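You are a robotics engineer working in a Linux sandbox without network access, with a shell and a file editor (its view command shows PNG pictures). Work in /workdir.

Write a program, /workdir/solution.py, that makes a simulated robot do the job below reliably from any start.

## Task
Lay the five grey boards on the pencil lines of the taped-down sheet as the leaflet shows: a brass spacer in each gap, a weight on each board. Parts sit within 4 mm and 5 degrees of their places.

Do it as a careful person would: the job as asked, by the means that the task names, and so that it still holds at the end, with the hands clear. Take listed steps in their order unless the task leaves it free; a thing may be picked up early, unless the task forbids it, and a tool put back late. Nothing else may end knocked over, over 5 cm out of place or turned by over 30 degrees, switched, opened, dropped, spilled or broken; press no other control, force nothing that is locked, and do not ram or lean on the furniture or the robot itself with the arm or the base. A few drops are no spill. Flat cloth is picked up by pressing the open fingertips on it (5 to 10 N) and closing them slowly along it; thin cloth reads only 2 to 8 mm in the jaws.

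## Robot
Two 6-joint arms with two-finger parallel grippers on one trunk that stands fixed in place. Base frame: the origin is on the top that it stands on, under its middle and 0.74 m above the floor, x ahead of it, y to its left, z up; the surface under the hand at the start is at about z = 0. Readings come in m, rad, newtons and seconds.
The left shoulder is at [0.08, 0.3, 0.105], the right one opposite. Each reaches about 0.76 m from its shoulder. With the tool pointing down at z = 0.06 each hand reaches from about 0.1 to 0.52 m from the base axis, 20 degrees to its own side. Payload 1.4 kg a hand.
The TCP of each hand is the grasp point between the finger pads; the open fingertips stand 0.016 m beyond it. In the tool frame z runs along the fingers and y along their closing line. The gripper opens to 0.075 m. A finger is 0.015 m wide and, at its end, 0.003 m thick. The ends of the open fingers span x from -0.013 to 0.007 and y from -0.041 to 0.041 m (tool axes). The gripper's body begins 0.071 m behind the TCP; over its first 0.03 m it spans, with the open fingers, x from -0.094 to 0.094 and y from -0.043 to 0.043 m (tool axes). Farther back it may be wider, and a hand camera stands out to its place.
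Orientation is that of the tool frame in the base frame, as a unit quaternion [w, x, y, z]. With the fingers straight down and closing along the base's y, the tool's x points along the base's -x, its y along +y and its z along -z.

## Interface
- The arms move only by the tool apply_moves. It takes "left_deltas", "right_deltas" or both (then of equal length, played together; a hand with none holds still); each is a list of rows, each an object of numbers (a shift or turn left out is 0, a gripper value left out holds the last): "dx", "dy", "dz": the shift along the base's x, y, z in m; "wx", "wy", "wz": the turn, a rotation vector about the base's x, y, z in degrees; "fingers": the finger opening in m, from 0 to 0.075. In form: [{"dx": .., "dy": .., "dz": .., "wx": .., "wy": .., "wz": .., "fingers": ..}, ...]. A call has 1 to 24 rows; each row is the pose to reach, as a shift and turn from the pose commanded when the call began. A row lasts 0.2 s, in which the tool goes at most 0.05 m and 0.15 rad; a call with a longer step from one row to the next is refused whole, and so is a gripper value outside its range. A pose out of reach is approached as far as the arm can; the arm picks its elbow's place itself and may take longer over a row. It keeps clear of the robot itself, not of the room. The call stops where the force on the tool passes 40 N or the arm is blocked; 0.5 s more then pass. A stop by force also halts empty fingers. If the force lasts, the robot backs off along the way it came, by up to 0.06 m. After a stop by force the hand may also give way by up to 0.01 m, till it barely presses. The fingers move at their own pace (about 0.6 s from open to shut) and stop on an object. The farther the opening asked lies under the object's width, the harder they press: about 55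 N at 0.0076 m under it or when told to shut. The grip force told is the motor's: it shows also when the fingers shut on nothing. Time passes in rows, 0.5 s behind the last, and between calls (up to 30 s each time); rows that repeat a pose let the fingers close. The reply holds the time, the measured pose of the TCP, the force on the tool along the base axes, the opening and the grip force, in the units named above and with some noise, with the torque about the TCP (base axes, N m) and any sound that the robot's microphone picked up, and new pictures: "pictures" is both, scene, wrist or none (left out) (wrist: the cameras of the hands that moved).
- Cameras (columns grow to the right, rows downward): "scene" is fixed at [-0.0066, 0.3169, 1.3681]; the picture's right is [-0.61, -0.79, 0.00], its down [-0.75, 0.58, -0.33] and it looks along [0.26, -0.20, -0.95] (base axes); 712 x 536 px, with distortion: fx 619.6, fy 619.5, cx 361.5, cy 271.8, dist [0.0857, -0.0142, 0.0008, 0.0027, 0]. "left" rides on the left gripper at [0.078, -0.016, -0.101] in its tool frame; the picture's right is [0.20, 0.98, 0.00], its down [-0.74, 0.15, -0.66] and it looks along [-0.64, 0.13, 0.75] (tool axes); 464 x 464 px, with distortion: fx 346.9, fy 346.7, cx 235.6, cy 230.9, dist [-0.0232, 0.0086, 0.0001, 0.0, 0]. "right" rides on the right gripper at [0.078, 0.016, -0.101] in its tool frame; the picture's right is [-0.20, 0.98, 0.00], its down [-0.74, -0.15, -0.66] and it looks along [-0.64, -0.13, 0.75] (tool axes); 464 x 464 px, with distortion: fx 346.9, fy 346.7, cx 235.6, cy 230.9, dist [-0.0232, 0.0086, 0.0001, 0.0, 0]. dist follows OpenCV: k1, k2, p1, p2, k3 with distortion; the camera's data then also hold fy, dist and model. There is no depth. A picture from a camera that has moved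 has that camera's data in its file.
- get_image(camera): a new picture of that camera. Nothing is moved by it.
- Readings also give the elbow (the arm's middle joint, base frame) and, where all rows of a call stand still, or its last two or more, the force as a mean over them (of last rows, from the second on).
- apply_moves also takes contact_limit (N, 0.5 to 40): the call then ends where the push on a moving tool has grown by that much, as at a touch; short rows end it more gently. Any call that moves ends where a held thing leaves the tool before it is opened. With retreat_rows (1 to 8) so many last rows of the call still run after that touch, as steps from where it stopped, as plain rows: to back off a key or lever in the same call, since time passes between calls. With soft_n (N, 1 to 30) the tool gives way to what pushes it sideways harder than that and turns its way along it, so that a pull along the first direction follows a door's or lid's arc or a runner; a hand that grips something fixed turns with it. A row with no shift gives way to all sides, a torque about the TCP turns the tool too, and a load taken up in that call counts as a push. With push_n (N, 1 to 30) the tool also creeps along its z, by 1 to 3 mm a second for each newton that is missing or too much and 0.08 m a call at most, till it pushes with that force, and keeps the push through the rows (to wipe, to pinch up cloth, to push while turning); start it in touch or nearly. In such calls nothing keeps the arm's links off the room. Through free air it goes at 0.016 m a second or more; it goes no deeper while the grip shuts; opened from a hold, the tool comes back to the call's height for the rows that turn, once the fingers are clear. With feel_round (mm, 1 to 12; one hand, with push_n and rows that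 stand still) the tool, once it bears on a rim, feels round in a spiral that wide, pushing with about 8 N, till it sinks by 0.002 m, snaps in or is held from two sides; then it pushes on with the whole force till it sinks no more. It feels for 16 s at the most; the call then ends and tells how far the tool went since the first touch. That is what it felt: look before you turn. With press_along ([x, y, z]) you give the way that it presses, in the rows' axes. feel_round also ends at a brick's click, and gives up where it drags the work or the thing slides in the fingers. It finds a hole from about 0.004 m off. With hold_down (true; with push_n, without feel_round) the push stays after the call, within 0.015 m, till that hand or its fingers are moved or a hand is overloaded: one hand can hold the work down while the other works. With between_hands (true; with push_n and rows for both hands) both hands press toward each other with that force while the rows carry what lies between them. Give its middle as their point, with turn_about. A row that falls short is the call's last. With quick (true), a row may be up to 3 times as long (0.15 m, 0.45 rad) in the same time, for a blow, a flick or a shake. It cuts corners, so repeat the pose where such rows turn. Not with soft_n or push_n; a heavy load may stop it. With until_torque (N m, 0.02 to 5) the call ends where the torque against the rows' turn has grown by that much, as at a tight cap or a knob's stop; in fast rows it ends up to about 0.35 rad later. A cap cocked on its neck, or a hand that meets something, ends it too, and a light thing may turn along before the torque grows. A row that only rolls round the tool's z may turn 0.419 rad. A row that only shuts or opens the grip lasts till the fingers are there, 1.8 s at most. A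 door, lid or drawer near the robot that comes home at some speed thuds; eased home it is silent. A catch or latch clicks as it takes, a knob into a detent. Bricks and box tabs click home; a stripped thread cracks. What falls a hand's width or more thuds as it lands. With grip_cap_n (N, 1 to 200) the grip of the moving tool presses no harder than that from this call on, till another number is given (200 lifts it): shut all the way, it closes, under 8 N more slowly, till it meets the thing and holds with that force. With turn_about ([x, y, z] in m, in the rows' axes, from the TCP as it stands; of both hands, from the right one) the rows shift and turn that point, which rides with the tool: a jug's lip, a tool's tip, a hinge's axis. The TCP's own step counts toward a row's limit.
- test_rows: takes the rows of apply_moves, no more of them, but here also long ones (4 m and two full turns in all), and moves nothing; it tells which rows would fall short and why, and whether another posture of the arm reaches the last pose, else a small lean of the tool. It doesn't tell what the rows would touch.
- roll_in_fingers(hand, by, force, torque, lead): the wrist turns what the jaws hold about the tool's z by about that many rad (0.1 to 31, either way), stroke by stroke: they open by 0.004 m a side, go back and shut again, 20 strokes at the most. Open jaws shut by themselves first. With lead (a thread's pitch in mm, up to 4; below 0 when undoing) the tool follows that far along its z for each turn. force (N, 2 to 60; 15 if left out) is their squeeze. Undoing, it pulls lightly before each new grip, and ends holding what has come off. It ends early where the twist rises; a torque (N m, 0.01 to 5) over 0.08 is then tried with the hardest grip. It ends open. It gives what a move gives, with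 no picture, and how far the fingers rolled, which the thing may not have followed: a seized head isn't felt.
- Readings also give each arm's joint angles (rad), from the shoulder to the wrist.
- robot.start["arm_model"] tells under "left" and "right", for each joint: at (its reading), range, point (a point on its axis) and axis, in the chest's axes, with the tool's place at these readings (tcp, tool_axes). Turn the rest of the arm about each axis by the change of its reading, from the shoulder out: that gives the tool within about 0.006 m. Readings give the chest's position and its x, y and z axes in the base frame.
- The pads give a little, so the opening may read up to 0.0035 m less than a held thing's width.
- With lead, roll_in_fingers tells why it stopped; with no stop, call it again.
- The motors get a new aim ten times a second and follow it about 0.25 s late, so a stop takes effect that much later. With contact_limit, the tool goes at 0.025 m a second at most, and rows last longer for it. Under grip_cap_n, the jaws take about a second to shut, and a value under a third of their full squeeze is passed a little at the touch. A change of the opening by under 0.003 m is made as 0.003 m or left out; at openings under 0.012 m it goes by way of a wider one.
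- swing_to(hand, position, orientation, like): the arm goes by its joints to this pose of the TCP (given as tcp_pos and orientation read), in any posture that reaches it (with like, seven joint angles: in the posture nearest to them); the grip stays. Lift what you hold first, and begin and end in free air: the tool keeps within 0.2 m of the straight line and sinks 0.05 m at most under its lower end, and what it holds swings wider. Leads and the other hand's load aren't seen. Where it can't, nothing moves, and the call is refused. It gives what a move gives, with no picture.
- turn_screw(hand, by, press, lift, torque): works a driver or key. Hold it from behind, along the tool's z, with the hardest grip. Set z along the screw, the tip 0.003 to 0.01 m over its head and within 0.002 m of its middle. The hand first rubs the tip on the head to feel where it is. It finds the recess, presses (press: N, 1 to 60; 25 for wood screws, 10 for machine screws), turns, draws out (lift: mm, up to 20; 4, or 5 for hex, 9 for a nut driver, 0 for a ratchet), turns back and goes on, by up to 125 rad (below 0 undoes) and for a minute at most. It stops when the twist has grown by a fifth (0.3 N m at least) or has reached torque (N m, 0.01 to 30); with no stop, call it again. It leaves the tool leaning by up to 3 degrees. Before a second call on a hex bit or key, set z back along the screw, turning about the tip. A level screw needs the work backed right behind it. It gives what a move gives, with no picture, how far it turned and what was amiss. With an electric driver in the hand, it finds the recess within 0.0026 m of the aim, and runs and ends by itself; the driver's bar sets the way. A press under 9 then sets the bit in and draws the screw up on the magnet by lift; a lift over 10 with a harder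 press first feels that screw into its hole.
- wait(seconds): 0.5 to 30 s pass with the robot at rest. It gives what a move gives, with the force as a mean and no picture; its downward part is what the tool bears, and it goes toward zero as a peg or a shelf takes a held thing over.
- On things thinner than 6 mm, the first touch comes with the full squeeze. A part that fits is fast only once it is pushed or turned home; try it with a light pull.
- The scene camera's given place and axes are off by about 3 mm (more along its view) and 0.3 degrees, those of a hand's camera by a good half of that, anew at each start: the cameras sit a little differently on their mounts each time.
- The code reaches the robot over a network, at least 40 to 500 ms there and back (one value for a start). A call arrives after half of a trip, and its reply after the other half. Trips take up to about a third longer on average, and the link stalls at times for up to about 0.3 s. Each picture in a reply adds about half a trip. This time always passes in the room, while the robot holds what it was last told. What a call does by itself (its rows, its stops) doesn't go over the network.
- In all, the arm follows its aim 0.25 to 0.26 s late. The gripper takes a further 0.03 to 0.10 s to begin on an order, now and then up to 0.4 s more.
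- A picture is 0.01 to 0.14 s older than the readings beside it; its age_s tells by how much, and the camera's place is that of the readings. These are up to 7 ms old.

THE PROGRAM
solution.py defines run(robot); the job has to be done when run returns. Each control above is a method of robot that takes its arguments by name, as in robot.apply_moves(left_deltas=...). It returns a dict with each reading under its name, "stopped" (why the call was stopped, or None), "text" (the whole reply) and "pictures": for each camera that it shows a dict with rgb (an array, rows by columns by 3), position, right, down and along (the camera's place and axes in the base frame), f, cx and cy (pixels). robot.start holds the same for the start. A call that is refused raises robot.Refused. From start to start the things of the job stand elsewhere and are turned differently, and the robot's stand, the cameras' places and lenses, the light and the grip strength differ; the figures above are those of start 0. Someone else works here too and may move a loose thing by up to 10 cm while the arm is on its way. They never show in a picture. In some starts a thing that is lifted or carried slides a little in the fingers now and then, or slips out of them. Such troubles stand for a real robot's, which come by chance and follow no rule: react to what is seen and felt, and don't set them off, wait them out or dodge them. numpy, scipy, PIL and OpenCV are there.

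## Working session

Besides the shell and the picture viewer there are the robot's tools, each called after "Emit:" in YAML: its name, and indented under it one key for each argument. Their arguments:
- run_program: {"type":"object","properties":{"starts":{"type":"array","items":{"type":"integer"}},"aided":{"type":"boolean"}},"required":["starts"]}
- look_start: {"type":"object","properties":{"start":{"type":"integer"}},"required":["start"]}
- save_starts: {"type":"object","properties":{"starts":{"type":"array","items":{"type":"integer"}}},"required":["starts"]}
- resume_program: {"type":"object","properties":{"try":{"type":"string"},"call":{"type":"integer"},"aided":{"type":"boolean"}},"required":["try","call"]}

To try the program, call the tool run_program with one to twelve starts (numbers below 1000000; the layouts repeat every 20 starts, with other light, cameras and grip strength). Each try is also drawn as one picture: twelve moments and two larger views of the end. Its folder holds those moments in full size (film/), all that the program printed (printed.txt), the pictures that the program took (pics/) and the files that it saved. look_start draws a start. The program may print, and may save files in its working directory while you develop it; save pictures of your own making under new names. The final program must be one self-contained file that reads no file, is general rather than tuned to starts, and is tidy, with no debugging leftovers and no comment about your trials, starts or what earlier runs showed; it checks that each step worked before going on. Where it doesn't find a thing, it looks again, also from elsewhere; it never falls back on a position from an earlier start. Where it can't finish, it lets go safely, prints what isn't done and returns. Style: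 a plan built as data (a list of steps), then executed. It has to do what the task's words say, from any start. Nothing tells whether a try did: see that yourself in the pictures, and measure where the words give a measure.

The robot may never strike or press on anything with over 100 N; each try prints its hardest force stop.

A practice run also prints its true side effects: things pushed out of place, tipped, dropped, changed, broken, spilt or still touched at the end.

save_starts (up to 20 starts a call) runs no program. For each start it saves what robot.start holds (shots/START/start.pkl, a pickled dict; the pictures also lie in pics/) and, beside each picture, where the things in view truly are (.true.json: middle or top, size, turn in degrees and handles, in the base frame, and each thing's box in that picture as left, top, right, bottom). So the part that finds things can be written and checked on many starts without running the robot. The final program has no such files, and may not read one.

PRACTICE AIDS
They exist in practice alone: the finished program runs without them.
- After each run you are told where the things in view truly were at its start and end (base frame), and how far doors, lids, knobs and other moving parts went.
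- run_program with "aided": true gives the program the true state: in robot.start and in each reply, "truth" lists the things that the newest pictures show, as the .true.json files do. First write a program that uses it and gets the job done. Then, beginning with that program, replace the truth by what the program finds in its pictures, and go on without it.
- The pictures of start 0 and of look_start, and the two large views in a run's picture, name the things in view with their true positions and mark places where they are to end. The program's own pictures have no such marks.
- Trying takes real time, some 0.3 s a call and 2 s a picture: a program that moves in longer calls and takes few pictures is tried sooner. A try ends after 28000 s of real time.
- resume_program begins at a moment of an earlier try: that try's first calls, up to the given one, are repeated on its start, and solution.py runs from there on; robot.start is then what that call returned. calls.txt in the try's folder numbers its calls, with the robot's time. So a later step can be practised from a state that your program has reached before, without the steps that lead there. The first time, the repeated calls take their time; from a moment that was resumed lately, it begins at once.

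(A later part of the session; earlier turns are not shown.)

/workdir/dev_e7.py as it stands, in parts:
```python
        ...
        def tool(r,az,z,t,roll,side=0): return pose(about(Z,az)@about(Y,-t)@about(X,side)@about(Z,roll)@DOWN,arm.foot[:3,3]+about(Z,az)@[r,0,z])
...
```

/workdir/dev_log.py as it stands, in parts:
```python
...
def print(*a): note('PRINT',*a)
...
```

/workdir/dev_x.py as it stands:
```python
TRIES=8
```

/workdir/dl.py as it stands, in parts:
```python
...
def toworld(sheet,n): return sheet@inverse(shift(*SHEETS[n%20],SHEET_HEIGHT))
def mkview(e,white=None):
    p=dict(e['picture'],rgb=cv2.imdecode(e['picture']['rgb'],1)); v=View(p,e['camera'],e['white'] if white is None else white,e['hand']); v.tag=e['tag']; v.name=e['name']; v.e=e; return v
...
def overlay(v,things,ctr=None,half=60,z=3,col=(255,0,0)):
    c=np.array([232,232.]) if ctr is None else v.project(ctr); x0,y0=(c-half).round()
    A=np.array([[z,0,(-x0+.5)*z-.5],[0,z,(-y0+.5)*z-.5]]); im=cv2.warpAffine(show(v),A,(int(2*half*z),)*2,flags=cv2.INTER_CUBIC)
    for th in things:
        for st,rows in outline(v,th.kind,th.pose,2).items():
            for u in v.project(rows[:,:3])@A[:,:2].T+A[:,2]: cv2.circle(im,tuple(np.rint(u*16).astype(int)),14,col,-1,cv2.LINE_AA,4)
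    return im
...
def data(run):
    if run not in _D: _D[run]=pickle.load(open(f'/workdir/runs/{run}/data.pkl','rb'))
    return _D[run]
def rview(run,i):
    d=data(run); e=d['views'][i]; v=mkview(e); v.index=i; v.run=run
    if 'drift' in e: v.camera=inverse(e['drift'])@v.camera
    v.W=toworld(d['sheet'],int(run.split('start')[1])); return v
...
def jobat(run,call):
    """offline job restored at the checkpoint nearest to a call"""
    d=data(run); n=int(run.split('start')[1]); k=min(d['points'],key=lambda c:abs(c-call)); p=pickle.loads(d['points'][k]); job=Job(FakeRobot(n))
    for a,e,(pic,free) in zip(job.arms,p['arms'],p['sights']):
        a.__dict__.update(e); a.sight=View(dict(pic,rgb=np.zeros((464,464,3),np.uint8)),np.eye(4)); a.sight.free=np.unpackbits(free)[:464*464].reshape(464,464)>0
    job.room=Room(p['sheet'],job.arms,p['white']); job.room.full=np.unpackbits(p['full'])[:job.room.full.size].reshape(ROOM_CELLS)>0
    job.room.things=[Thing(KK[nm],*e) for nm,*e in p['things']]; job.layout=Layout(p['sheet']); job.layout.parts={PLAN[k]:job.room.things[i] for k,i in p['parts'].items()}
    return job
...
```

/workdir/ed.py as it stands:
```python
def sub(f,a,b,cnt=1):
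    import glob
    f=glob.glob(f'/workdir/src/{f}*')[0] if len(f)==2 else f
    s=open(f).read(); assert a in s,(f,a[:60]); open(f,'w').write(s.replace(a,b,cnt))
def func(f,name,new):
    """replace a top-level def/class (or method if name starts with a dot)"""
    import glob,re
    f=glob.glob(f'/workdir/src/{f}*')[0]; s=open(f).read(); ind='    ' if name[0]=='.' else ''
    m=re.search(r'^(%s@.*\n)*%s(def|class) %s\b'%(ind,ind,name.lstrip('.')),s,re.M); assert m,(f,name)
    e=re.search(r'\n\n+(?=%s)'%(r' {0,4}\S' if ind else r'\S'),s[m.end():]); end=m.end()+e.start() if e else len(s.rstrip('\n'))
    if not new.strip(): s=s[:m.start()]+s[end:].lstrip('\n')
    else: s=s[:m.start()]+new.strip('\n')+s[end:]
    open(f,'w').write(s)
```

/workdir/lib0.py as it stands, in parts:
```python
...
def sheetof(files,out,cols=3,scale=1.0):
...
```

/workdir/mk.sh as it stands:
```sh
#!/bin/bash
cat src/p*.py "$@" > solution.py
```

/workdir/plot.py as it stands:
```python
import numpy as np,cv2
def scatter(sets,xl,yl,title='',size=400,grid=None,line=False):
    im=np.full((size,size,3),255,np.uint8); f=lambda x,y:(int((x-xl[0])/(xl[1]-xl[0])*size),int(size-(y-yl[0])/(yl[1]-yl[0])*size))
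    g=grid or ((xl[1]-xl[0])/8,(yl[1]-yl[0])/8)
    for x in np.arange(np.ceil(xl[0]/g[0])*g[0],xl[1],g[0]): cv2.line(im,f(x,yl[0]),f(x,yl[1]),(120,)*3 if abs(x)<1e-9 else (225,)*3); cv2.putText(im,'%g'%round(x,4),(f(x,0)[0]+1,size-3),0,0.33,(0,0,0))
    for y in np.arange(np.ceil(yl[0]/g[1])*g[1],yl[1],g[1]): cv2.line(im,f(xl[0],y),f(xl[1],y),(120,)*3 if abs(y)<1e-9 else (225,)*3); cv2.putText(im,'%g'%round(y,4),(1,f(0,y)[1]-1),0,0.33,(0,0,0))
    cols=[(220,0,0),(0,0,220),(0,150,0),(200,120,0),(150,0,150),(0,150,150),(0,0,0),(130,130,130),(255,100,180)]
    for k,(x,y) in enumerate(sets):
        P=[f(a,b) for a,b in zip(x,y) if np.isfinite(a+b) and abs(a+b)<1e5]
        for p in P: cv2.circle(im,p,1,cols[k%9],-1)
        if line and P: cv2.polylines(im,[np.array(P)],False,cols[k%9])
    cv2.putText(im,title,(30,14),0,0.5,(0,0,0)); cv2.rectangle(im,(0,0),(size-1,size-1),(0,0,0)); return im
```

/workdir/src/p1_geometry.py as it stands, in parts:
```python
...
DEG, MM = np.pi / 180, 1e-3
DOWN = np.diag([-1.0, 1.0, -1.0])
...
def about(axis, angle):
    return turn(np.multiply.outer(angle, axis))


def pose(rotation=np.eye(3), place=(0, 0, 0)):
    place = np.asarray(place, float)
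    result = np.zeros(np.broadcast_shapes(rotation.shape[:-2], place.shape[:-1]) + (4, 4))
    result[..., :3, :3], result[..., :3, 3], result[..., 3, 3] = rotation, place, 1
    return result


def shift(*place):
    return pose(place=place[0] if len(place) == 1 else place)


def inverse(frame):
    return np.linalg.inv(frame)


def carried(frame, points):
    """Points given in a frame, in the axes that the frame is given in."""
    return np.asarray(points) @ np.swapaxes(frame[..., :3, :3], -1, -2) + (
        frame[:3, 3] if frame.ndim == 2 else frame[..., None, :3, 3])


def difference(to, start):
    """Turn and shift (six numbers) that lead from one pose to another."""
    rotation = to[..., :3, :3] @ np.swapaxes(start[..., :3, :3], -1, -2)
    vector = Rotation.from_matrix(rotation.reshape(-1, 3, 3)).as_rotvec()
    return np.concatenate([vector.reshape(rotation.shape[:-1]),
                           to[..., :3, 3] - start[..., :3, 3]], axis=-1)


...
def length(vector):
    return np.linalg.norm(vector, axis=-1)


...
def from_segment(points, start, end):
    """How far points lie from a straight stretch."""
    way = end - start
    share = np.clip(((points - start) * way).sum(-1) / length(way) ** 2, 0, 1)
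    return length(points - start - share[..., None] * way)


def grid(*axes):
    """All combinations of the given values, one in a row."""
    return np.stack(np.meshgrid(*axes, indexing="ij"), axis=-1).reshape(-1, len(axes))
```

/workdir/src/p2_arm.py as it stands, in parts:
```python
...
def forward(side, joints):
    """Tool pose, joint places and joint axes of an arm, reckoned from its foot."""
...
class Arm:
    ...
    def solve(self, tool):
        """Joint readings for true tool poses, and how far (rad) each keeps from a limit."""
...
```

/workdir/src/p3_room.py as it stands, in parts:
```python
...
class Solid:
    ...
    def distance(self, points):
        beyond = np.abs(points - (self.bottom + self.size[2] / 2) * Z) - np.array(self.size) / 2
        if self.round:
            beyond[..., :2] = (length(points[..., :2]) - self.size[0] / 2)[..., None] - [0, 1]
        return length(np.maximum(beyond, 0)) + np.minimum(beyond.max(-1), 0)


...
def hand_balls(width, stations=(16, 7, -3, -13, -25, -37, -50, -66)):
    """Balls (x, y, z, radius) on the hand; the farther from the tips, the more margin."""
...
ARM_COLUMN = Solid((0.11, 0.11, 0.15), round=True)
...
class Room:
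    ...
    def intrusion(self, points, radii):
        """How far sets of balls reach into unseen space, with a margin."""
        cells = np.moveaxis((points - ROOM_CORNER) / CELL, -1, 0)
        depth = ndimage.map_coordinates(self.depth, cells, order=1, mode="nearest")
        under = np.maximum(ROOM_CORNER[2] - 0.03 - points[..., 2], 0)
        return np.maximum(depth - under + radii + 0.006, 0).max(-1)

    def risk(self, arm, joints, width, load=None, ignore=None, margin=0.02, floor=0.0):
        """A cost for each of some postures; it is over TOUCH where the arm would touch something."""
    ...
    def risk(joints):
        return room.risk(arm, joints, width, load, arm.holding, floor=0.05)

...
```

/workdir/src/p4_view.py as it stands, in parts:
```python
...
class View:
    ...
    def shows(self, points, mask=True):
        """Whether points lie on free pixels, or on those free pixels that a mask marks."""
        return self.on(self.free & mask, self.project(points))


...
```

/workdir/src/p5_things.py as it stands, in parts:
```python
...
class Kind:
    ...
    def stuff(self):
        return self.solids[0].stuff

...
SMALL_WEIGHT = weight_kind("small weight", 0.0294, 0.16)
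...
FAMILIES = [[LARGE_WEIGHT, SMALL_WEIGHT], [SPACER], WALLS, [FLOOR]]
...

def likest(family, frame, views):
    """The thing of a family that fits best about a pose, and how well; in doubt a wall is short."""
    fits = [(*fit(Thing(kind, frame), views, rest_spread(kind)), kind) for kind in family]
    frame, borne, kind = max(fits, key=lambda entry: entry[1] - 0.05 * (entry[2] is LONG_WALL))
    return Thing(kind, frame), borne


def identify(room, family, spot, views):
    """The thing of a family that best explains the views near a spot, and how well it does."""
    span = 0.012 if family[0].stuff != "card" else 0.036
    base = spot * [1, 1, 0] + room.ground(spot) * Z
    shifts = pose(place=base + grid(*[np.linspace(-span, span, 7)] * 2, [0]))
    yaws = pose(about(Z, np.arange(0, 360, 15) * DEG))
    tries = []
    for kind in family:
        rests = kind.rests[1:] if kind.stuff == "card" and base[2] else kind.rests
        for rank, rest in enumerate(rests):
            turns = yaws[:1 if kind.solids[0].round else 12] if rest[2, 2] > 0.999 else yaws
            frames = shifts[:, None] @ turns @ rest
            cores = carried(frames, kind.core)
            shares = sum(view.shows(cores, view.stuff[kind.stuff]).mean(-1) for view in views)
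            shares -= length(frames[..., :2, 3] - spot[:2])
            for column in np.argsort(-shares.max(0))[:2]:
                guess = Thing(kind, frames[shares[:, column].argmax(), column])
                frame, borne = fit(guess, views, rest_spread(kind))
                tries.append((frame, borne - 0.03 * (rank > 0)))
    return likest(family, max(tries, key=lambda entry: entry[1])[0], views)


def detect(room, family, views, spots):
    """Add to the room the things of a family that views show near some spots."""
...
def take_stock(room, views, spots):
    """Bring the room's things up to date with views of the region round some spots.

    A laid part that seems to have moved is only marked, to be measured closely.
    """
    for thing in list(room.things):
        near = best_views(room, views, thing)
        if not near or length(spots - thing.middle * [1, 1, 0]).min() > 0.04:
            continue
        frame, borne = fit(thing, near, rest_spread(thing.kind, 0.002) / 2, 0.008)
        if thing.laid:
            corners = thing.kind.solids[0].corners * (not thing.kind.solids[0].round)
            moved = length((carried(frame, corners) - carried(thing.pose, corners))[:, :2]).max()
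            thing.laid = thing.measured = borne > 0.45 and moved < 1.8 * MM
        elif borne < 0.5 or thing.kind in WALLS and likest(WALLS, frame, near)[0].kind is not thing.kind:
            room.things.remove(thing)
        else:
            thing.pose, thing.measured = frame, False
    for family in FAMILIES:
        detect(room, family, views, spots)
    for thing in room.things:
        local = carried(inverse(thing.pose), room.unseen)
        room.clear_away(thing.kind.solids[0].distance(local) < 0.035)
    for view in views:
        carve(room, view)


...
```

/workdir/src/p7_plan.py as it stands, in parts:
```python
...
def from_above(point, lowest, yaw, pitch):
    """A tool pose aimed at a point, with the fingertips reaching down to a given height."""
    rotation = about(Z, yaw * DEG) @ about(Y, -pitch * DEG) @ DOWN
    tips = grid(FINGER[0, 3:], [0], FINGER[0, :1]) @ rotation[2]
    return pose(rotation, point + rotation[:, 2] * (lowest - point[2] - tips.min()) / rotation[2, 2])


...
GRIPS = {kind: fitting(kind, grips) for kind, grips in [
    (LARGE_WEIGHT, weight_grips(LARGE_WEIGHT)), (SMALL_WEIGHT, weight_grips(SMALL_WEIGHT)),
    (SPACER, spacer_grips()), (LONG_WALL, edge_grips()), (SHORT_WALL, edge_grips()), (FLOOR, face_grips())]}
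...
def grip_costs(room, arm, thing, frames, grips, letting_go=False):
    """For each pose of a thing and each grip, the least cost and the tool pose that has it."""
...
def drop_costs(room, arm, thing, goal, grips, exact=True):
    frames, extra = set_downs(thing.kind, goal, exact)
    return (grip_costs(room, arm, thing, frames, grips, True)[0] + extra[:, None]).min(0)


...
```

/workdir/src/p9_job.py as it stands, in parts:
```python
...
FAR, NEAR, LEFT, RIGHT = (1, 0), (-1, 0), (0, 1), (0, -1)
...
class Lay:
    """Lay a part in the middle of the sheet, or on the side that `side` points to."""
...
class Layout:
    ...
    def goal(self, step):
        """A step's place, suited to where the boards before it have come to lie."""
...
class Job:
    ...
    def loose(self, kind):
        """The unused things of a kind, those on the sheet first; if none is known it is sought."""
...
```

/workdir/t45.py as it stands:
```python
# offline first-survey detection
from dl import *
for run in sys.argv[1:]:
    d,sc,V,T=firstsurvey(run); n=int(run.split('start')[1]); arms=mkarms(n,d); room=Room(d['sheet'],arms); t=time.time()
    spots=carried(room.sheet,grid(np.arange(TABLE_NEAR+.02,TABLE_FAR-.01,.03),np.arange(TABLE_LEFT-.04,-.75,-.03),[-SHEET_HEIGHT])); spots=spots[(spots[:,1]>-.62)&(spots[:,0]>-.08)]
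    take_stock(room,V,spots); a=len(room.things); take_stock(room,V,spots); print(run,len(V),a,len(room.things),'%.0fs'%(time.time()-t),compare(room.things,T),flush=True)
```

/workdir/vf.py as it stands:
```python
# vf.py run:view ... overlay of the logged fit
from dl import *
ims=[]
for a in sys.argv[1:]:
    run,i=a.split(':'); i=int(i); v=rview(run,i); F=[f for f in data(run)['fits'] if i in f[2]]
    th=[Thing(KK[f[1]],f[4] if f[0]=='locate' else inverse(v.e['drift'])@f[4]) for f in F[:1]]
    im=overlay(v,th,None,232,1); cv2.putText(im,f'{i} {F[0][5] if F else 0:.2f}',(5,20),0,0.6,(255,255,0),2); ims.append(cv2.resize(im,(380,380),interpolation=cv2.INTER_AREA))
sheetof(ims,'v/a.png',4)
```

View /workdir/v/a.png

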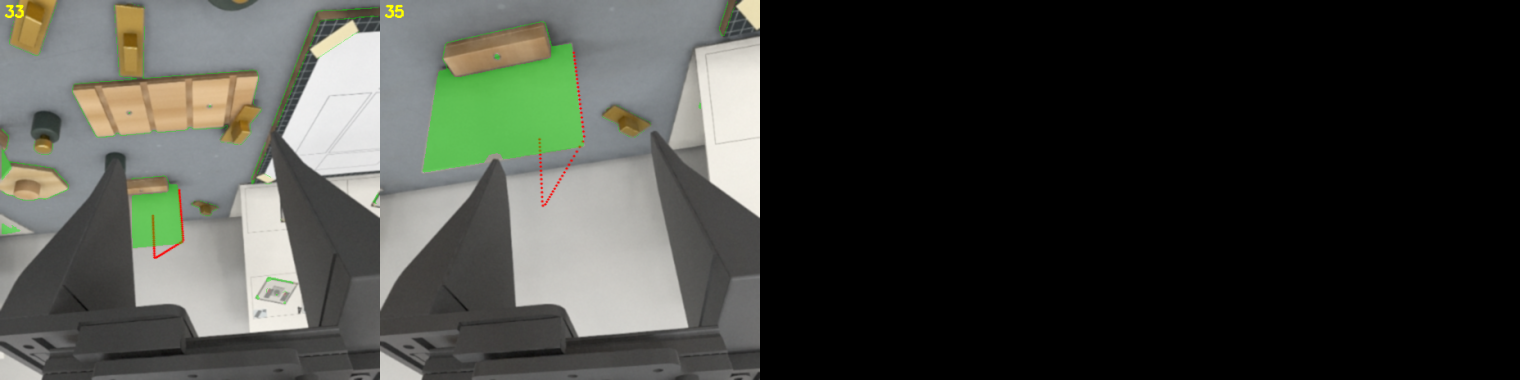

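```bash
cd /workdir && python - <<'E'
from ed import *
sub('p5','''            cores = carried(frames, kind.core)
            shares = sum(view.shows(cores, view.stuff[kind.stuff]).mean(-1) for view in views)
            shares -= length(frames[..., :2, 3] - spot[:2])''','''            shares = covered(views, kind, carried(frames, kind.core))
            shares -= length(frames[..., :2, 3] - spot[:2])
            if kind.stuff == "card":
                shares -= 0.7 * covered(views, kind, carried(frames, 1.5 * kind.core))''')
sub('p5','''def likest(''','''def covered(views, kind, points):
    """The share of some points on which a view shows a kind's stuff, summed over views."""
    return sum(view.shows(points, view.stuff[kind.stuff]).mean(-1) for view in views)


def likest(''')
E
export OMP_NUM_THREADS=1; python t45.py $(ls runs | grep ^020 | head -6) 019_start106 019_start117 018_start118 & python t45.py $(ls runs | grep ^020 | tail -6) 019_start105 019_start109 019_start113; wait; ./mk.sh dev_log.py dev_x.py; python -c "import solution"
```

```text
020_start102 25 14 14 35s spacer [  1.8  10.  -11.7] 141 39
020_start123 33 14 14 37s 
020_start130 25 14 14 32s spacer [ 0.6 -2.3 -3.7] 3 0; small weight [ 4.7  1.4 -1.7] 0 0
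020_start108 28 13 14 39s 
020_start109 29 14 14 29s 
020_start132 31 13 14 36s 
020_start134 27 14 14 35s small weight [ 4.  -0.8 -2.7] 1 0
020_start117 26 14 14 36s 
020_start120 28 13 14 26s small weight [ 3.1 -2.5 -1.8] 0 0
020_start135 28 14 14 34s 
020_start121 27 13 14 36s 
020_start139 27 14 14 36s 
019_start106 20 12 12 26s MISS short wall board [0.172, 0.49, 0.021]; MISS short wall board [0.167, 0.406, 0.021]; spacer [ 3.3 -1.4 -2.8] 1 0
019_start105 22 13 13 36s MISS brass spacer [0.155, -0.17, 0.012]; spacer [ 2.3  2.2 -2.6] 1 0; small weight [-2.5  2.5 -2. ] 0 0
019_start117 18 13 14 31s MISS small iron weight [0.265, -0.249, 0.022]; EXTRA floor board [-54. 741.  64.]
019_start109 22 13 13 32s spacer [-3.8  4.2  5.7] 8 0; MISS small iron weight [0.13, -0.348, 0.022]
018_start118 27 14 14 32s 
019_start113 27 14 14 46s 
```

```bash
cd /workdir && python - <<'E'
from ed import *
sub('p5','''    for family in FAMILIES:
        detect(''','''    for family in 2 * FAMILIES:  # what is found at first explains what hides the rest
        detect(''')
E
./mk.sh dev_log.py dev_x.py; python -c "import solution"
```

```text
(no output)
```

Emit:
run_program:
  starts: [102,108,109,117]
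  aided: true

```text
start 102: the program ran to its end; ended at 1452 s after 631 calls; force stops 0; side effects: none; picture: runs/021_start102/film.png
truly, at the start (base frame, m): grey floor board middle [0.515, -0.2, 0.061], turned 0.0 degrees; long wall board middle [0.472, 0.49, 0.021], turned -88.0 degrees; long wall board middle [0.472, 0.4, 0.021], turned -92.0 degrees; short wall board middle [0.322, 0.49, 0.021], turned -91.0 degrees; short wall board middle [0.327, 0.396, 0.021], turned -92.0 degrees; brass spacer middle [0.442, -0.244, 0.012], turned 53.0 degrees; brass spacer middle [0.11, -0.135, 0.012], turned 141.0 degrees; brass spacer middle [0.297, -0.018, 0.014], turned -100.0 degrees; brass spacer middle [0.212, -0.037, 0.012], turned -44.0 degrees; large iron weight middle [0.492, -0.059, 0.022], turned -100.0 degrees; small iron weight middle [0.408, -0.137, 0.022], turned -115.0 degrees; small iron weight middle [0.598, -0.109, 0.022], turned 178.0 degrees; small iron weight middle [0.623, -0.248, 0.022], turned -71.0 degrees; small iron weight middle [0.128, -0.009, 0.022], turned 86.0 degrees; six-sided bottom board middle [0.33, -0.375, 0.059], turned -180.0 degrees; pressing pad middle [0.465, -0.375, 0.015], turned -90.0 degrees
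truly, at the end (base frame, m): grey floor board middle [0.375, 0.16, 0.013], turned -90.0 degrees; long wall board middle [0.376, 0.072, 0.013], turned -90.0 degrees; long wall board middle [0.374, 0.248, 0.013], turned -90.0 degrees; short wall board middle [0.276, 0.16, 0.013], turned -180.0 degrees; short wall board middle [0.472, 0.162, 0.013], turned -180.0 degrees; brass spacer middle [0.376, 0.103, 0.024], turned 90.0 degrees; brass spacer middle [0.375, 0.22, 0.024], turned -89.0 degrees; brass spacer middle [0.305, 0.159, 0.024], turned 0.0 degrees; brass spacer middle [0.442, 0.16, 0.024], turned 0.0 degrees; large iron weight middle [0.375, 0.16, 0.036], turned -85.0 degrees; small iron weight middle [0.374, 0.25, 0.036], turned -117.0 degrees; small iron weight middle [0.375, 0.07, 0.036], turned -175.0 degrees; small iron weight middle [0.275, 0.16, 0.036], turned -60.0 degrees; small iron weight middle [0.472, 0.159, 0.036], turned 80.0 degrees; small wall board middle [0.31, -0.515, 0.029], turned -90.0 degrees; six-sided bottom board middle [0.33, -0.375, 0.059], turned -180.0 degrees

start 108: the program ran to its end; ended at 1156 s after 502 calls; force stops 0; side effects: none; picture: runs/021_start108/film.png
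truly, at the start (base frame, m): grey floor board middle [0.515, -0.3, 0.061], turned 0.0 degrees; long wall board middle [0.469, 0.385, 0.021], turned -91.0 degrees; long wall board middle [0.464, 0.305, 0.021], turned -84.0 degrees; short wall board middle [0.324, 0.382, 0.021], turned -91.0 degrees; short wall board middle [0.322, 0.3, 0.021], turned -87.0 degrees; brass spacer middle [0.453, -0.248, 0.012], turned 1.0 degrees; brass spacer middle [0.385, -0.15, 0.009], turned 180.0 degrees; brass spacer middle [0.09, -0.112, 0.012], turned 112.0 degrees; brass spacer middle [0.236, -0.398, 0.012], turned -111.0 degrees; large iron weight middle [0.61, -0.344, 0.022], turned 112.0 degrees; small iron weight middle [0.467, -0.38, 0.022], turned -154.0 degrees; small iron weight middle [0.115, -0.174, 0.022], turned -150.0 degrees; small iron weight middle [0.444, -0.139, 0.022], turned 179.0 degrees; small iron weight middle [0.398, -0.262, 0.022], turned -9.0 degrees; six-sided bottom board middle [0.33, -0.475, 0.059], turned -180.0 degrees; small wall board middle [0.31, -0.615, 0.029], turned -90.0 degrees
truly, at the end (base frame, m): grey floor board middle [0.374, 0.06, 0.013], turned -90.0 degrees; long wall board middle [0.375, -0.029, 0.013], turned -90.0 degrees; long wall board middle [0.374, 0.147, 0.013], turned -90.0 degrees; short wall board middle [0.276, 0.059, 0.013], turned -180.0 degrees; short wall board middle [0.47, 0.06, 0.013], turned 180.0 degrees; brass spacer middle [0.375, 0.118, 0.024], turned 90.0 degrees; brass spacer middle [0.267, -0.044, 0.021], turned 135.0 degrees; brass spacer middle [0.442, 0.058, 0.024], turned -180.0 degrees; brass spacer middle [0.375, 0.0, 0.024], turned 90.0 degrees; large iron weight middle [0.376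, 0.06, 0.036], turned 149.0 degrees; small iron weight middle [0.467, -0.38, 0.022], turned -154.0 degrees; small iron weight middle [0.115, -0.174, 0.022], turned -150.0 degrees; small iron weight middle [0.444, -0.139, 0.022], turned 179.0 degrees; small iron weight middle [0.398, -0.262, 0.022], turned -9.0 degrees; six-sided bottom board middle [0.33, -0.475, 0.059], turned -180.0 degrees; small wall board middle [0.31, -0.615, 0.029], turned -90.0 degrees

start 109: the program ran to its end; ended at 1919 s after 885 calls; force stops 0; side effects: none; picture: runs/021_start109/film.png
truly, at the start (base frame, m): grey floor board middle [0.515, -0.3, 0.061], turned 0.0 degrees; long wall board middle [0.471, 0.385, 0.021], turned -90.0 degrees; long wall board middle [0.465, 0.306, 0.021], turned -85.0 degrees; short wall board middle [0.318, 0.394, 0.021], turned -83.0 degrees; short wall board middle [0.327, 0.309, 0.021], turned -90.0 degrees; brass spacer middle [0.583, -0.193, 0.012], turned -108.0 degrees; brass spacer middle [0.661, -0.183, 0.012], turned 162.0 degrees; brass spacer middle [0.206, -0.272, 0.012], turned 49.0 degrees; brass spacer middle [0.349, -0.358, 0.017], turned -162.0 degrees; large iron weight middle [0.403, -0.184, 0.022], turned 11.0 degrees; small iron weight middle [0.375, -0.121, 0.022], turned 153.0 degrees; small iron weight middle [0.148, -0.132, 0.022], turned 82.0 degrees; small iron weight middle [0.453, -0.257, 0.022], turned -52.0 degrees; pressing pad middle [0.465, -0.475, 0.015], turned -90.0 degrees; leaflet middle [0.644, 0.09, 0.133], turned -90.0 degrees
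truly, at the end (base frame, m): grey floor board middle [0.374, 0.06, 0.013], turned -90.0 degrees; long wall board middle [0.375, 0.148, 0.013], turned -90.0 degrees; long wall board middle [0.375, -0.028, 0.013], turned -90.0 degrees; short wall board middle [0.276, 0.06, 0.013], turned 180.0 degrees; short wall board middle [0.471, 0.06, 0.013], turned 179.0 degrees; brass spacer middle [0.375, 0.118, 0.024], turned -90.0 degrees; brass spacer middle [0.306, 0.061, 0.024], turned -180.0 degrees; brass spacer middle [0.377, 0.0, 0.024], turned 90.0 degrees; brass spacer middle [0.443, 0.061, 0.024], turned 0.0 degrees; large iron weight middle [0.375, 0.06, 0.036], turned 24.0 degrees; small iron weight middle [0.373, 0.15, 0.036], turned 155.0 degrees; small iron weight middle [0.471, 0.059, 0.036], turned 164.0 degrees; small iron weight middle [0.374, -0.029, 0.036], turned -53.0 degrees; small iron weight middle [0.13, -0.348, 0.022], turned 21.0 degrees; six-sided bottom board middle [0.33, -0.475, 0.059], turned -180.0 degrees; small wall board middle [0.31, -0.615, 0.029], turned -90.0 degrees

start 117: the program ran to its end; ended at 1465 s after 662 calls; force stops 0; side effects: none; picture: runs/021_start117/film.png
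truly, at the start (base frame, m): grey floor board middle [0.415, -0.15, 0.061], turned 0.0 degrees; long wall board middle [0.372, 0.54, 0.021], turned -88.0 degrees; long wall board middle [0.372, 0.45, 0.021], turned -92.0 degrees; short wall board middle [0.222, 0.54, 0.021], turned -91.0 degrees; short wall board middle [0.22, 0.457, 0.021], turned -87.0 degrees; brass spacer middle [0.493, -0.032, 0.012], turned -153.0 degrees; brass spacer middle [0.338, -0.023, 0.012], turned -113.0 degrees; brass spacer middle [0.086, -0.108, 0.012], turned 99.0 degrees; brass spacer middle [0.348, -0.157, 0.012], turned 91.0 degrees; large iron weight middle [0.497, -0.23, 0.022], turned -23.0 degrees; small iron weight middle [0.574, -0.056, 0.022], turned -178.0 degrees; small iron weight middle [0.265, -0.249, 0.022], turned 105.0 degrees; small iron weight middle [0.297, -0.088, 0.022], turned 91.0 degrees; small iron weight middle [0.04, 0.12, 0.022], turned -23.0 degrees; pressing pad middle [0.365, -0.325, 0.015], turned -90.0 degrees; leaflet middle [0.544, 0.24, 0.133], turned -90.0 degrees
truly, at the end (base frame, m): grey floor board middle [0.275, 0.211, 0.013], turned -90.0 degrees; long wall board middle [0.274, 0.299, 0.013], turned -90.0 degrees; long wall board middle [0.275, 0.122, 0.013], turned -89.0 degrees; short wall board middle [0.177, 0.21, 0.013], turned 180.0 degrees; short wall board middle [0.372, 0.21, 0.013], turned 180.0 degrees; brass spacer middle [0.207, 0.209, 0.024], turned 180.0 degrees; brass spacer middle [0.344, 0.211, 0.024], turned 180.0 degrees; brass spacer middle [0.275, 0.269, 0.024], turned 90.0 degrees; brass spacer middle [0.274, 0.152, 0.024], turned 90.0 degrees; large iron weight middle [0.275, 0.209, 0.036], turned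 4.0 degrees; small iron weight middle [0.174, 0.207, 0.036], turned -129.0 degrees; small iron weight middle [0.275, 0.122, 0.036], turned -179.0 degrees; small iron weight middle [0.275, 0.299, 0.036], turned 97.0 degrees; small iron weight middle [0.374, 0.21, 0.036], turned -75.0 degrees; small wall board middle [0.21, -0.465, 0.029], turned -90.0 degrees; small wall board middle [0.246, -0.465, 0.029], turned -90.0 degrees
```

```bash
cd /workdir; python ev.py 021_start108 400 | cut -c1-520; echo; python ev.py 021_start109 | grep -n '!\|smwe' | cut -c1-520; echo; python ev.py 021_start117 | grep '!\|smweN\|shwaN'| cut -c1-300;  python ev.py 021_start102 | grep '!\|shwaN'| cut -c1-300
```

```text
 l120(.89,1mm,2°) => 0.57 [0.1 1.0 1.1] [1.1 0.1 -1.1]
401 spN: Rc82t5w26> l122(.83,1mm,7°) w25.5 p124(.86,1mm,3°) p125(.82,1mm,3°) put
419 spN: Rc38t30w26> l126(.61,3mm,2°) w74.5
423 spN: !no way was found to move a spacer stock14 l132(.88,1mm,1°)
440 spN: Rc49t30w26> l134(.61,2mm,2°) w74.5
445 spN: !no way was found to move a spacer stock14
456 spN: !no way was found to move a spacer stock14 l144(.88,1mm,0°) l146(.90,0mm,0°)
476 spN: Rc47t30w26> l148(.62,3mm,1°) w74.5
481 spN: !no way was found to move a spacer stock14 l154(.90,0mm,0°)
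498 spN: !no way was found to move a spacer !too many tries to lay spacer (near). !lay spacer (near), review the spacers, lay small weight (far), lay sma END 156 views

32:728 smweF: Lc2t30w18 l223(.83,1mm,1°) w16.9 p225(.73,3mm,3°) p226(.75,1mm,1°) put l227(.70,2mm,6°) => 0.59 [0.3 -2.3 -0.1] [-0.3 0.3 -4.1]
33:753 smweL: Lc2t30w18 l229(.73,2mm,4°) w16.9 p231(.79,1mm,1°) p232(.76,0mm,0°) put l233(.61,2mm,2°) => 0.53 [-2.0 0.6 -0.0] [-0.6 -0.3 1.4]
34:775 smweR: Rc2t20w18 l235(.89,1mm,1°) w16.9 p237(.85,1mm,0°) p238(.67,0mm,0°) put l239(.78,0mm,4°) => 0.13 [-0.1 -0.1 -0.1] [-0.0 1.0 3.7]
35:798 smweN: !no way was found to move a small weight stock14
36:810 smweN: !no way was found to move a small weight stock14
37:821 smweN: !no way was found to move a small weight stock14
38:833 smweN: !no way was found to move a small weight stock14
39:841 smweN: !no way was found to move a small weight stock14
40:849 smweN: !no way was found to move a small weight stock14
41:864 smweN: !no way was found to move a small weight stock14
42:874 smweN: !no way was found to move a small weight stock14
43:884 smweN: !no way was found to move a small weight !too many tries to lay small weight (near). !lay small weight (near), review the whole layout. END 278 views

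278 shwaN: Lc10t1w50 l86(.94,2mm,1°) w49.6 p88(.48,0mm,0°) p89(.78,0mm,0°) put l90(.87,1mm,1°) => 0.44 [0.6 -0.6 0.3] [-1.2 -0.8 -0.0]
372 spN: Lc28t40w26> l113(.93,2mm,1°) !the left fingers met something stock14
398 spN: Lc29t39w26> l119(.94,1mm,1°) !the left fingers met something stock14
425 spN: Lc31t40w26> l126(.90,1mm,0°) !the left fingers met something stock14
546 smweR: Rc3t15w18 l160(.42,1mm,6°) !the small weight is not where it was thought to be stock14
587 smweN: Rc20t50w18 l172(.63,2mm,3°) w16.8 p174(.71,1mm,1°) p175(.75,3mm,2°) put l176(.82,3mm,4°) => 0.69 [-1.9 2.0 0.1] [0.3 -0.2 -3.8]
613 REVIEW stock14 flagged 18 l181(.50,1mm,1°) !the small weight is not where it was thought to be stock14 l188(.68,1mm,1°) l190(.86,0mm,0°) l192(.89,0mm,1°) l194(.56,0mm,3°) l196(.50,1mm,1°) !PRINT All steps are done. END 198 views
278 shwaN: Lc10t1w50 l88(.93,1mm,1°) w49.6 p90(.48,0mm,0°) p91(.78,1mm,1°) put l92(.89,0mm,1°) => 0.43 [0.4 -0.1 0.1] [1.0 -0.5 -0.0]
335 spL: Lc3t18w12 l105(.88,3mm,0°) w11.5 <345 TEXT None left hand out of reach, approached as far as the arm can: row 1 (row 1: the arm would meet the other> !the left arm stopped short (out of reach) <347 TEXT None left hand out of reach, approached as far as the arm can: row 1 (row 1: the arm wou
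595 REVIEW stock14 flagged 7 11 12 18 l176(.79,1mm,2°) l178(.88,1mm,2°) l180(.88,1mm,1°) l182(.53,1mm,3°) !PRINT All steps are done. END 184 views
```

```bash
cd /workdir && cat > t59.py <<'E'
from dl import *
job=jobat('021_start109',798); room=job.room; th=job.loose(SMALL_WEIGHT)[0]; print(th.middle*1e3, carried(inverse(toworld(room.sheet,109)),th.middle))
for arm in job.arms:
    G=grid(np.arange(0,360,10),np.arange(-60,81,10),np.arange(-40,41,10))
    R=about(Z,G[:,0]*DEG)@about(Y,-G[:,1]*DEG)@about(X,G[:,2]*DEG)@DOWN
    tools=pose(R,carried(th.pose,0.04*Z))@shift(0,0,-.005)
    j,s=arm.solve(tools); j2,s2=arm.solve(shift(0,0,.022)@tools); j3,s3=arm.solve(tools@shift(0,0,-.018)); ok=np.min([s,s2,s3],0)>.015
    r=room.risk(arm,j[ok],.04,ignore=th); print(arm.name,ok.sum())
    balls=hand_balls(.04)
    for i in np.argsort(r)[:7]:
        P=carried(tools[ok][i],balls[:,:3]); pl=carried(arm.foot,forward(arm.side,j[ok][i])[1])
        print(G[ok][i],r[i].round(),np.degrees(j[ok][i]).round(),'col',[round(1e3*(ARM_COLUMN.distance(P-a.foot[:3,3])-balls[:,3]).min()) for a in job.arms],'upper',round(1e3*(from_segment(P,pl[1],pl[2])-balls[:,3]).min()),'unseen',(1e3*room.intrusion(P[None],balls[:,3])).round())
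d=data('021_start109'); ims=[]
for i in range(240,278):
    if d['views'][i]['name']=='scene': continue
    v=rview('021_start109',i)
    if v.shows(th.middle): ims.append(cv2.resize(overlay(v,[th],None,232,1),(380,380),interpolation=cv2.INTER_AREA))
sc=rview('021_start109',21) if d['views'][21]['name']=='scene' else rview('021_start109',0)
sc=mkview(d['views'][0],np.array([200,200,200.])); ims=ims[:3]+[cv2.resize(overlay(sc,[th],th.middle,70,3),(380,380))]
sheetof(ims,'v/a.png',4)
E
python t59.py
```

```text
[ 132.96 -350.68   14.07] [ 0.13 -0.35  0.01]
left 460
[290  50 -40] 1085.0 [74. 63. 45. 20. 53.  2.] col [437, -6] upper 276 unseen [12.]
[260  60 -20] 1085.0 [ 74.  63.  44.  22.  48. -18.] col [453, -3] upper 276 unseen [11.]
[  0 -50 -40] 1091.0 [ 69.  77.  28.  35.  38. 106.] col [483, 8] upper 267 unseen [0.]
[270  60 -30] 1093.0 [ 73.  63.  46.  18.  45. -13.] col [451, 1] upper 278 unseen [5.]
[ 10 -60 -30] 1103.0 [ 69.  79.  28.  34.  33. 117.] col [484, 8] upper 269 unseen [0.]
[280  50 -30] 1104.0 [75. 66. 35. 31. 56. -5.] col [439, -8] upper 269 unseen [14.]
[250  60 -10] 1110.0 [ 75.  62.  45.  22.  50. -23.] col [455, -9] upper 275 unseen [15.]
right 2015
[ 10 -20  40] 1.0 [-39.  14. 129.  81.  76. -45.] col [575, 15] upper 72 unseen [0.]
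[280 -20 -40] 1.0 [-31.  14. 129.  81. 102.  49.] col [524, 15] upper 72 unseen [0.]
[ 20 -20  40] 1.0 [-33.  14. 129.  82.  79. -48.] col [574, 12] upper 69 unseen [0.]
[270 -20 -40] 1.0 [-37.  14. 129.  82.  99.  51.] col [540, 12] upper 69 unseen [0.]
[  0 -10  40] 1.0 [-49.   7. 132.  79.  70. -50.] col [575, 17] upper 68 unseen [0.]
[290 -10 -40] 1.0 [-21.   8. 132.  79. 108.  54.] col [492, 17] upper 68 unseen [0.]
[ 20 -30  30] 2.0 [-24.  14. 129.  80.  86. -36.] col [568, 11] upper 66 unseen [0.]
```

View /workdir/v/a.png

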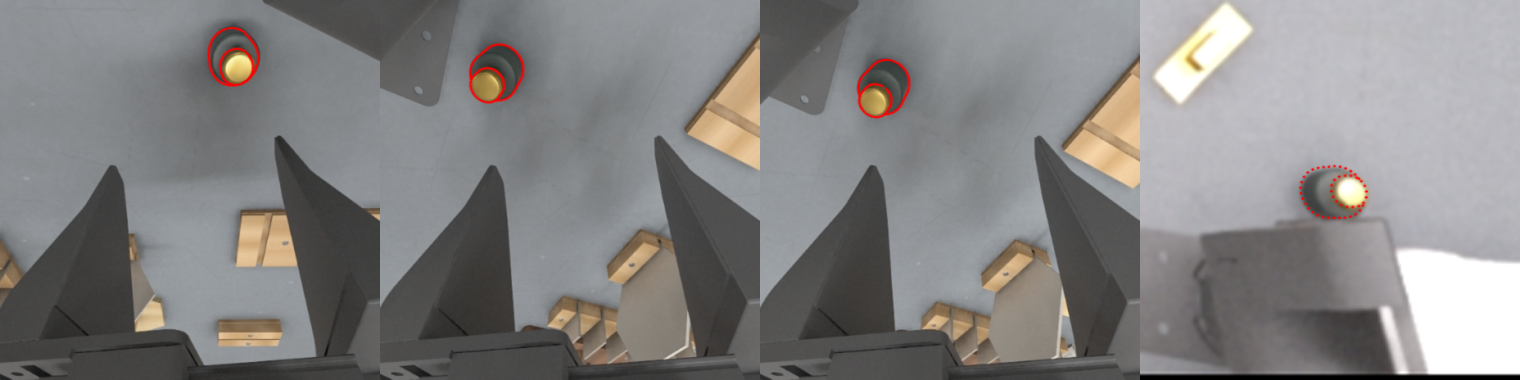

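```bash
cd /workdir && sed -i 's/np.arange(0,360,10),np.arange(-60,81,10),np.arange(-40,41,10)/np.arange(0,360,5),np.arange(-60,81,5),[0]/; s/for arm in job.arms:/for arm in job.arms[1:]:/; s/\[:7\]:/[:40:4]:/' t59.py && sed -i '/^d=data/,$d' t59.py && cat >> t59.py <<'E'
G=GRIPS[SMALL_WEIGHT]; print([int(round(np.degrees(np.arcsin(g.tool[0,2])))) for g in G[:12]])
c,t=grip_costs(room,arm,th,[th.pose],G); print(c)
print(drop_costs(room,arm,th,job.layout.goal(Lay(SMALL_WEIGHT,NEAR)),G).round())
for p in (-45,-30,-15,-20,0):
  g=from_above(0.04*Z,0.03,0,p); tools=th.pose@SMALL_WEIGHT.symmetries@g
  j,s=arm.solve(tools); j2,s2=arm.solve(shift(0,0,.022)@tools); j3,s3=arm.solve(tools@shift(0,0,-.018)); ok=np.min([s,s2,s3],0)>.015
  balls=hand_balls(.04); P=carried(tools[ok],balls[:,:3]); print(p,(g[:3,3]*1e3).round(),ok.sum(),(1e3*(ARM_COLUMN.distance(P-arm.foot[:3,3])-balls[:,3]).min(1)).round())
E
python t59.py
```

```text
[ 132.96 -350.68   14.07] [ 0.13 -0.35  0.01]
right 1021
[325 -45   0] 1024.0 [-35.  20. 127.  80.  89.   2.] col [574, 24] upper 37 unseen [0.]
[320 -45   0] 1026.0 [-38.  20. 127.  80.  88.   3.] col [575, 22] upper 36 unseen [0.]
[315 -45   0] 1028.0 [-42.  20. 127.  80.  86.   4.] col [576, 20] upper 34 unseen [0.]
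[325 -40   0] 1029.0 [-35.  15. 129.  78.  89.   2.] col [572, 24] upper 34 unseen [0.]
[355 -50   0] 1030.0 [-16.  24. 127.  81.  97.  -5.] col [560, 12] upper 33 unseen [0.]
[330 -40   0] 1031.0 [-32.  15. 129.  78.  90.   0.] col [571, 22] upper 32 unseen [0.]
[  5 -50   0] 1032.0 [ -9.  23. 129.  80. 100.  -8.] col [552, 10] upper 32 unseen [0.]
[335 -40   0] 1033.0 [-29.  15. 129.  78.  91.  -1.] col [570, 20] upper 31 unseen [0.]
[330 -50   0] 1033.0 [-32.  25. 125.  82.  90.   1.] col [574, 22] upper 38 unseen [0.]
[  0 -45   0] 1034.0 [-13.  18. 129.  79.  98.  -8.] col [556, 11] upper 30 unseen [0.]
[-45, -30, -15, 0, 10, 20, 30, 38, 45, 50, 55, 60]
[[inf inf inf inf inf inf inf inf inf inf inf inf inf inf inf inf inf inf inf inf inf inf inf inf inf inf]]
[ 1.  1.  1.  1.  1.  0.  0.  0.  0.  0.  0.  1.  0. inf inf inf inf inf inf inf inf inf inf inf inf  4.]
-45 [ 7.  0. 47.] 31 [ 15.  12.  10.   9.   9.   5.  -4. -14. -23. -32. -41. -52. -62. -62. -47. -37. -28. -20. -10.  -1.   7.   9.   9.  10.  13.  16.  20.  23.  26.  23.  19.]
-30 [ 4.  0. 48.] 29 [ 15.  12.  10.   9.   5.  -3. -12. -18. -25. -32. -41. -51. -46. -37. -29. -23. -16.  -9.  -0.   8.   9.  11.  13.  16.  17.  18.  19.  18.  17.]
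-15 [ 2.  0. 47.] 28 [  4.   4.   4.   1.  -6. -12. -17. -20. -25. -32. -41. -46. -37. -29. -23. -20. -16. -10.  -4.   4.   5.   5.   5.   4.   4.   4.   4.   4.]
-20 [ 3.  0. 48.] 27 [  9.   9.   9.   6.  -2. -10. -15. -21. -25. -32. -41. -37. -29. -22. -19. -14.  -7.   1.   8.   9.   9.   9.   9.   9.   9.   9.   9.]
0 [ 0.  0. 46.] 29 [-16. -16. -13. -12. -17. -19. -18. -20. -25. -31. -41. -50. -46. -37. -29. -23. -19. -19. -19. -16. -10. -15. -15. -15. -16. -16. -16. -16. -16.]
```

```bash
cd /workdir && python ev.py 021_start102 335 375 330 | cut -c1-900; cat > t60.py <<'E'
from dl import *
d=data('021_start102')
for e in d['views']:
    if 335<e['call']<352 and e['joints'] is not None: print(e['call'],e['name'],np.degrees(e['joints']).round(),e['tool'][:3,3].round(2))
for e in d['ease']:
    if 335<e[-1]<352: print(e[-1],e[0],np.degrees(e[8]).round(),e[6][:3].round(2).tolist())
d=data('021_start117')
for e in d['ease']:
    if 372<e[-1]<470 and e[1]=='pick' and e[3]<1.5: print(e[-1],e[3],e[4],'aim',(e[5][:3,3]*1e3).round(),'z',e[5][:3,2].round(2),'x',e[5][:3,0].round(2),'off',(difference(e[6],e[5])[3:]*1e3).round(1),'q',np.degrees(e[7]).round())
E
python t60.py; python ev.py 021_start117 340 490 | cut -c1-200; python vf.py 021_start108:126 021_start108:127 021_start117:114 021_start117:120 021_start117:160 021_start117:161 021_start117:181 021_start117:182
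```

```text
 l103(.91,2mm,5°) => 0.67 [0.7 -1.4 -0.7] [-5.3 0.2 -0.4]
335 spL: Lc3t18w12 l105(.88,3mm,0°) w11.5 <345 TEXT None left hand out of reach, approached as far as the arm can: row 1 (row 1: the arm would meet the other arm; short by 0.006 m and 0.0 rad) 0.0115 0.0749> !the left arm stopped short (out of reach) <347 TEXT None left hand out of reach, approached as far as the arm can: row 1 (row 1: the arm would meet the other arm; short by 0.004 m and 0.0 rad) 0.0115 0.0749> <354 TEXT None left hand out of reach, approached as far as the arm can: row 2 (row 2: the arm would meet the other arm; short by 0.004 m and 0.0 rad) 0.0305 0.0749> !the left arm stopped short (out of reach) stock14
362 spL: Lc3t30w12 l110(.90,4mm,3°) w11.2
337 left [ 73.  35.  78.  55.  50. -54.] [ 0.13 -0.13  0.05]
339 left [ 83.  31.  80.  53.  75. -47.] [ 0.12 -0.13  0.05]
341 left [ 84.  32.  81.  50.  76. -47.] [[0.6, 0.78, -0.2, 0.12], [0.74, -0.63, -0.23, -0.13], [-0.3, -0.0, -0.95, 0.04]]
342 left [ 84.  33.  82.  48.  76. -47.] [[0.6, 0.78, -0.2, 0.12], [0.74, -0.63, -0.24, -0.13], [-0.31, -0.0, -0.95, 0.03]]
344 left [ 84.  32.  78.  53.  75. -47.] [[0.6, 0.78, -0.2, 0.12], [0.74, -0.63, -0.23, -0.13], [-0.31, -0.01, -0.95, 0.05]]
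385 1.3 4 aim [492. -36.  26.] z [ 0.58  0.3  -0.76] x [0.68 0.35 0.65] off [-5.7 -4.9 13.7] q [  53.   55.   61.   53.  128. -102.]
410 1.3 4 aim [491. -36.  26.] z [ 0.57  0.3  -0.76] x [0.68 0.35 0.64] off [-4.3 -5.2 12.3] q [  53.   55.   61.   54.  128. -102.]
437 1.3 4 aim [491. -36.  26.] z [ 0.57  0.3  -0.76] x [0.68 0.35 0.64] off [-1.2 -3.7 12.6] q [  53.   56.   60.   54.  128. -102.]
459 1.3 4 aim [487. -40.  27.] z [ 0.68  0.35 -0.64] x [-0.57 -0.3  -0.76] off [-0.8  0.7 -0.3] q [ 31.  27. 107.  -0.  92.   4.]
461 1.0 0 aim [486. -39.  49.] z [ 0.67  0.35 -0.65] x [-0.58 -0.3  -0.76] off [-4.8 -1.9 -6.6] q [ 31.  25. 104.   5.  92.   4.]
 p104(.80,1mm,1°) put l105(.91,1mm,2°) => 0.42 [0.4 -0.3 0.8] [1.5 0.1 -0.3]
349 spR: Rc4t43w12 l107(.80,5mm,1°) w11.8 p109(.68,0mm,1°) p110(.73,0mm,1°) put l111(.81,2mm,1°) => 0.41 [1.5 -0.6 0.9] [0.4 -1.2 -0.1]
372 spN: Lc28t40w26> l113(.93,2mm,1°) !the left fingers met something stock14
398 spN: Lc29t39w26> l119(.94,1mm,1°) !the left fingers met something stock14
425 spN: Lc31t40w26> l126(.90,1mm,0°) !the left fingers met something stock14
452 spN: Rc30t48w26> l133(.68,2mm,2°) w25.2 p135(.75,1mm,1°) p136(.65,0mm,0°) put
470 spN: Lc5t18w12 l137(.93,2mm,4°) w11.5 p139(.84,0mm,1°) p140(.84,1mm,2°) put
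```

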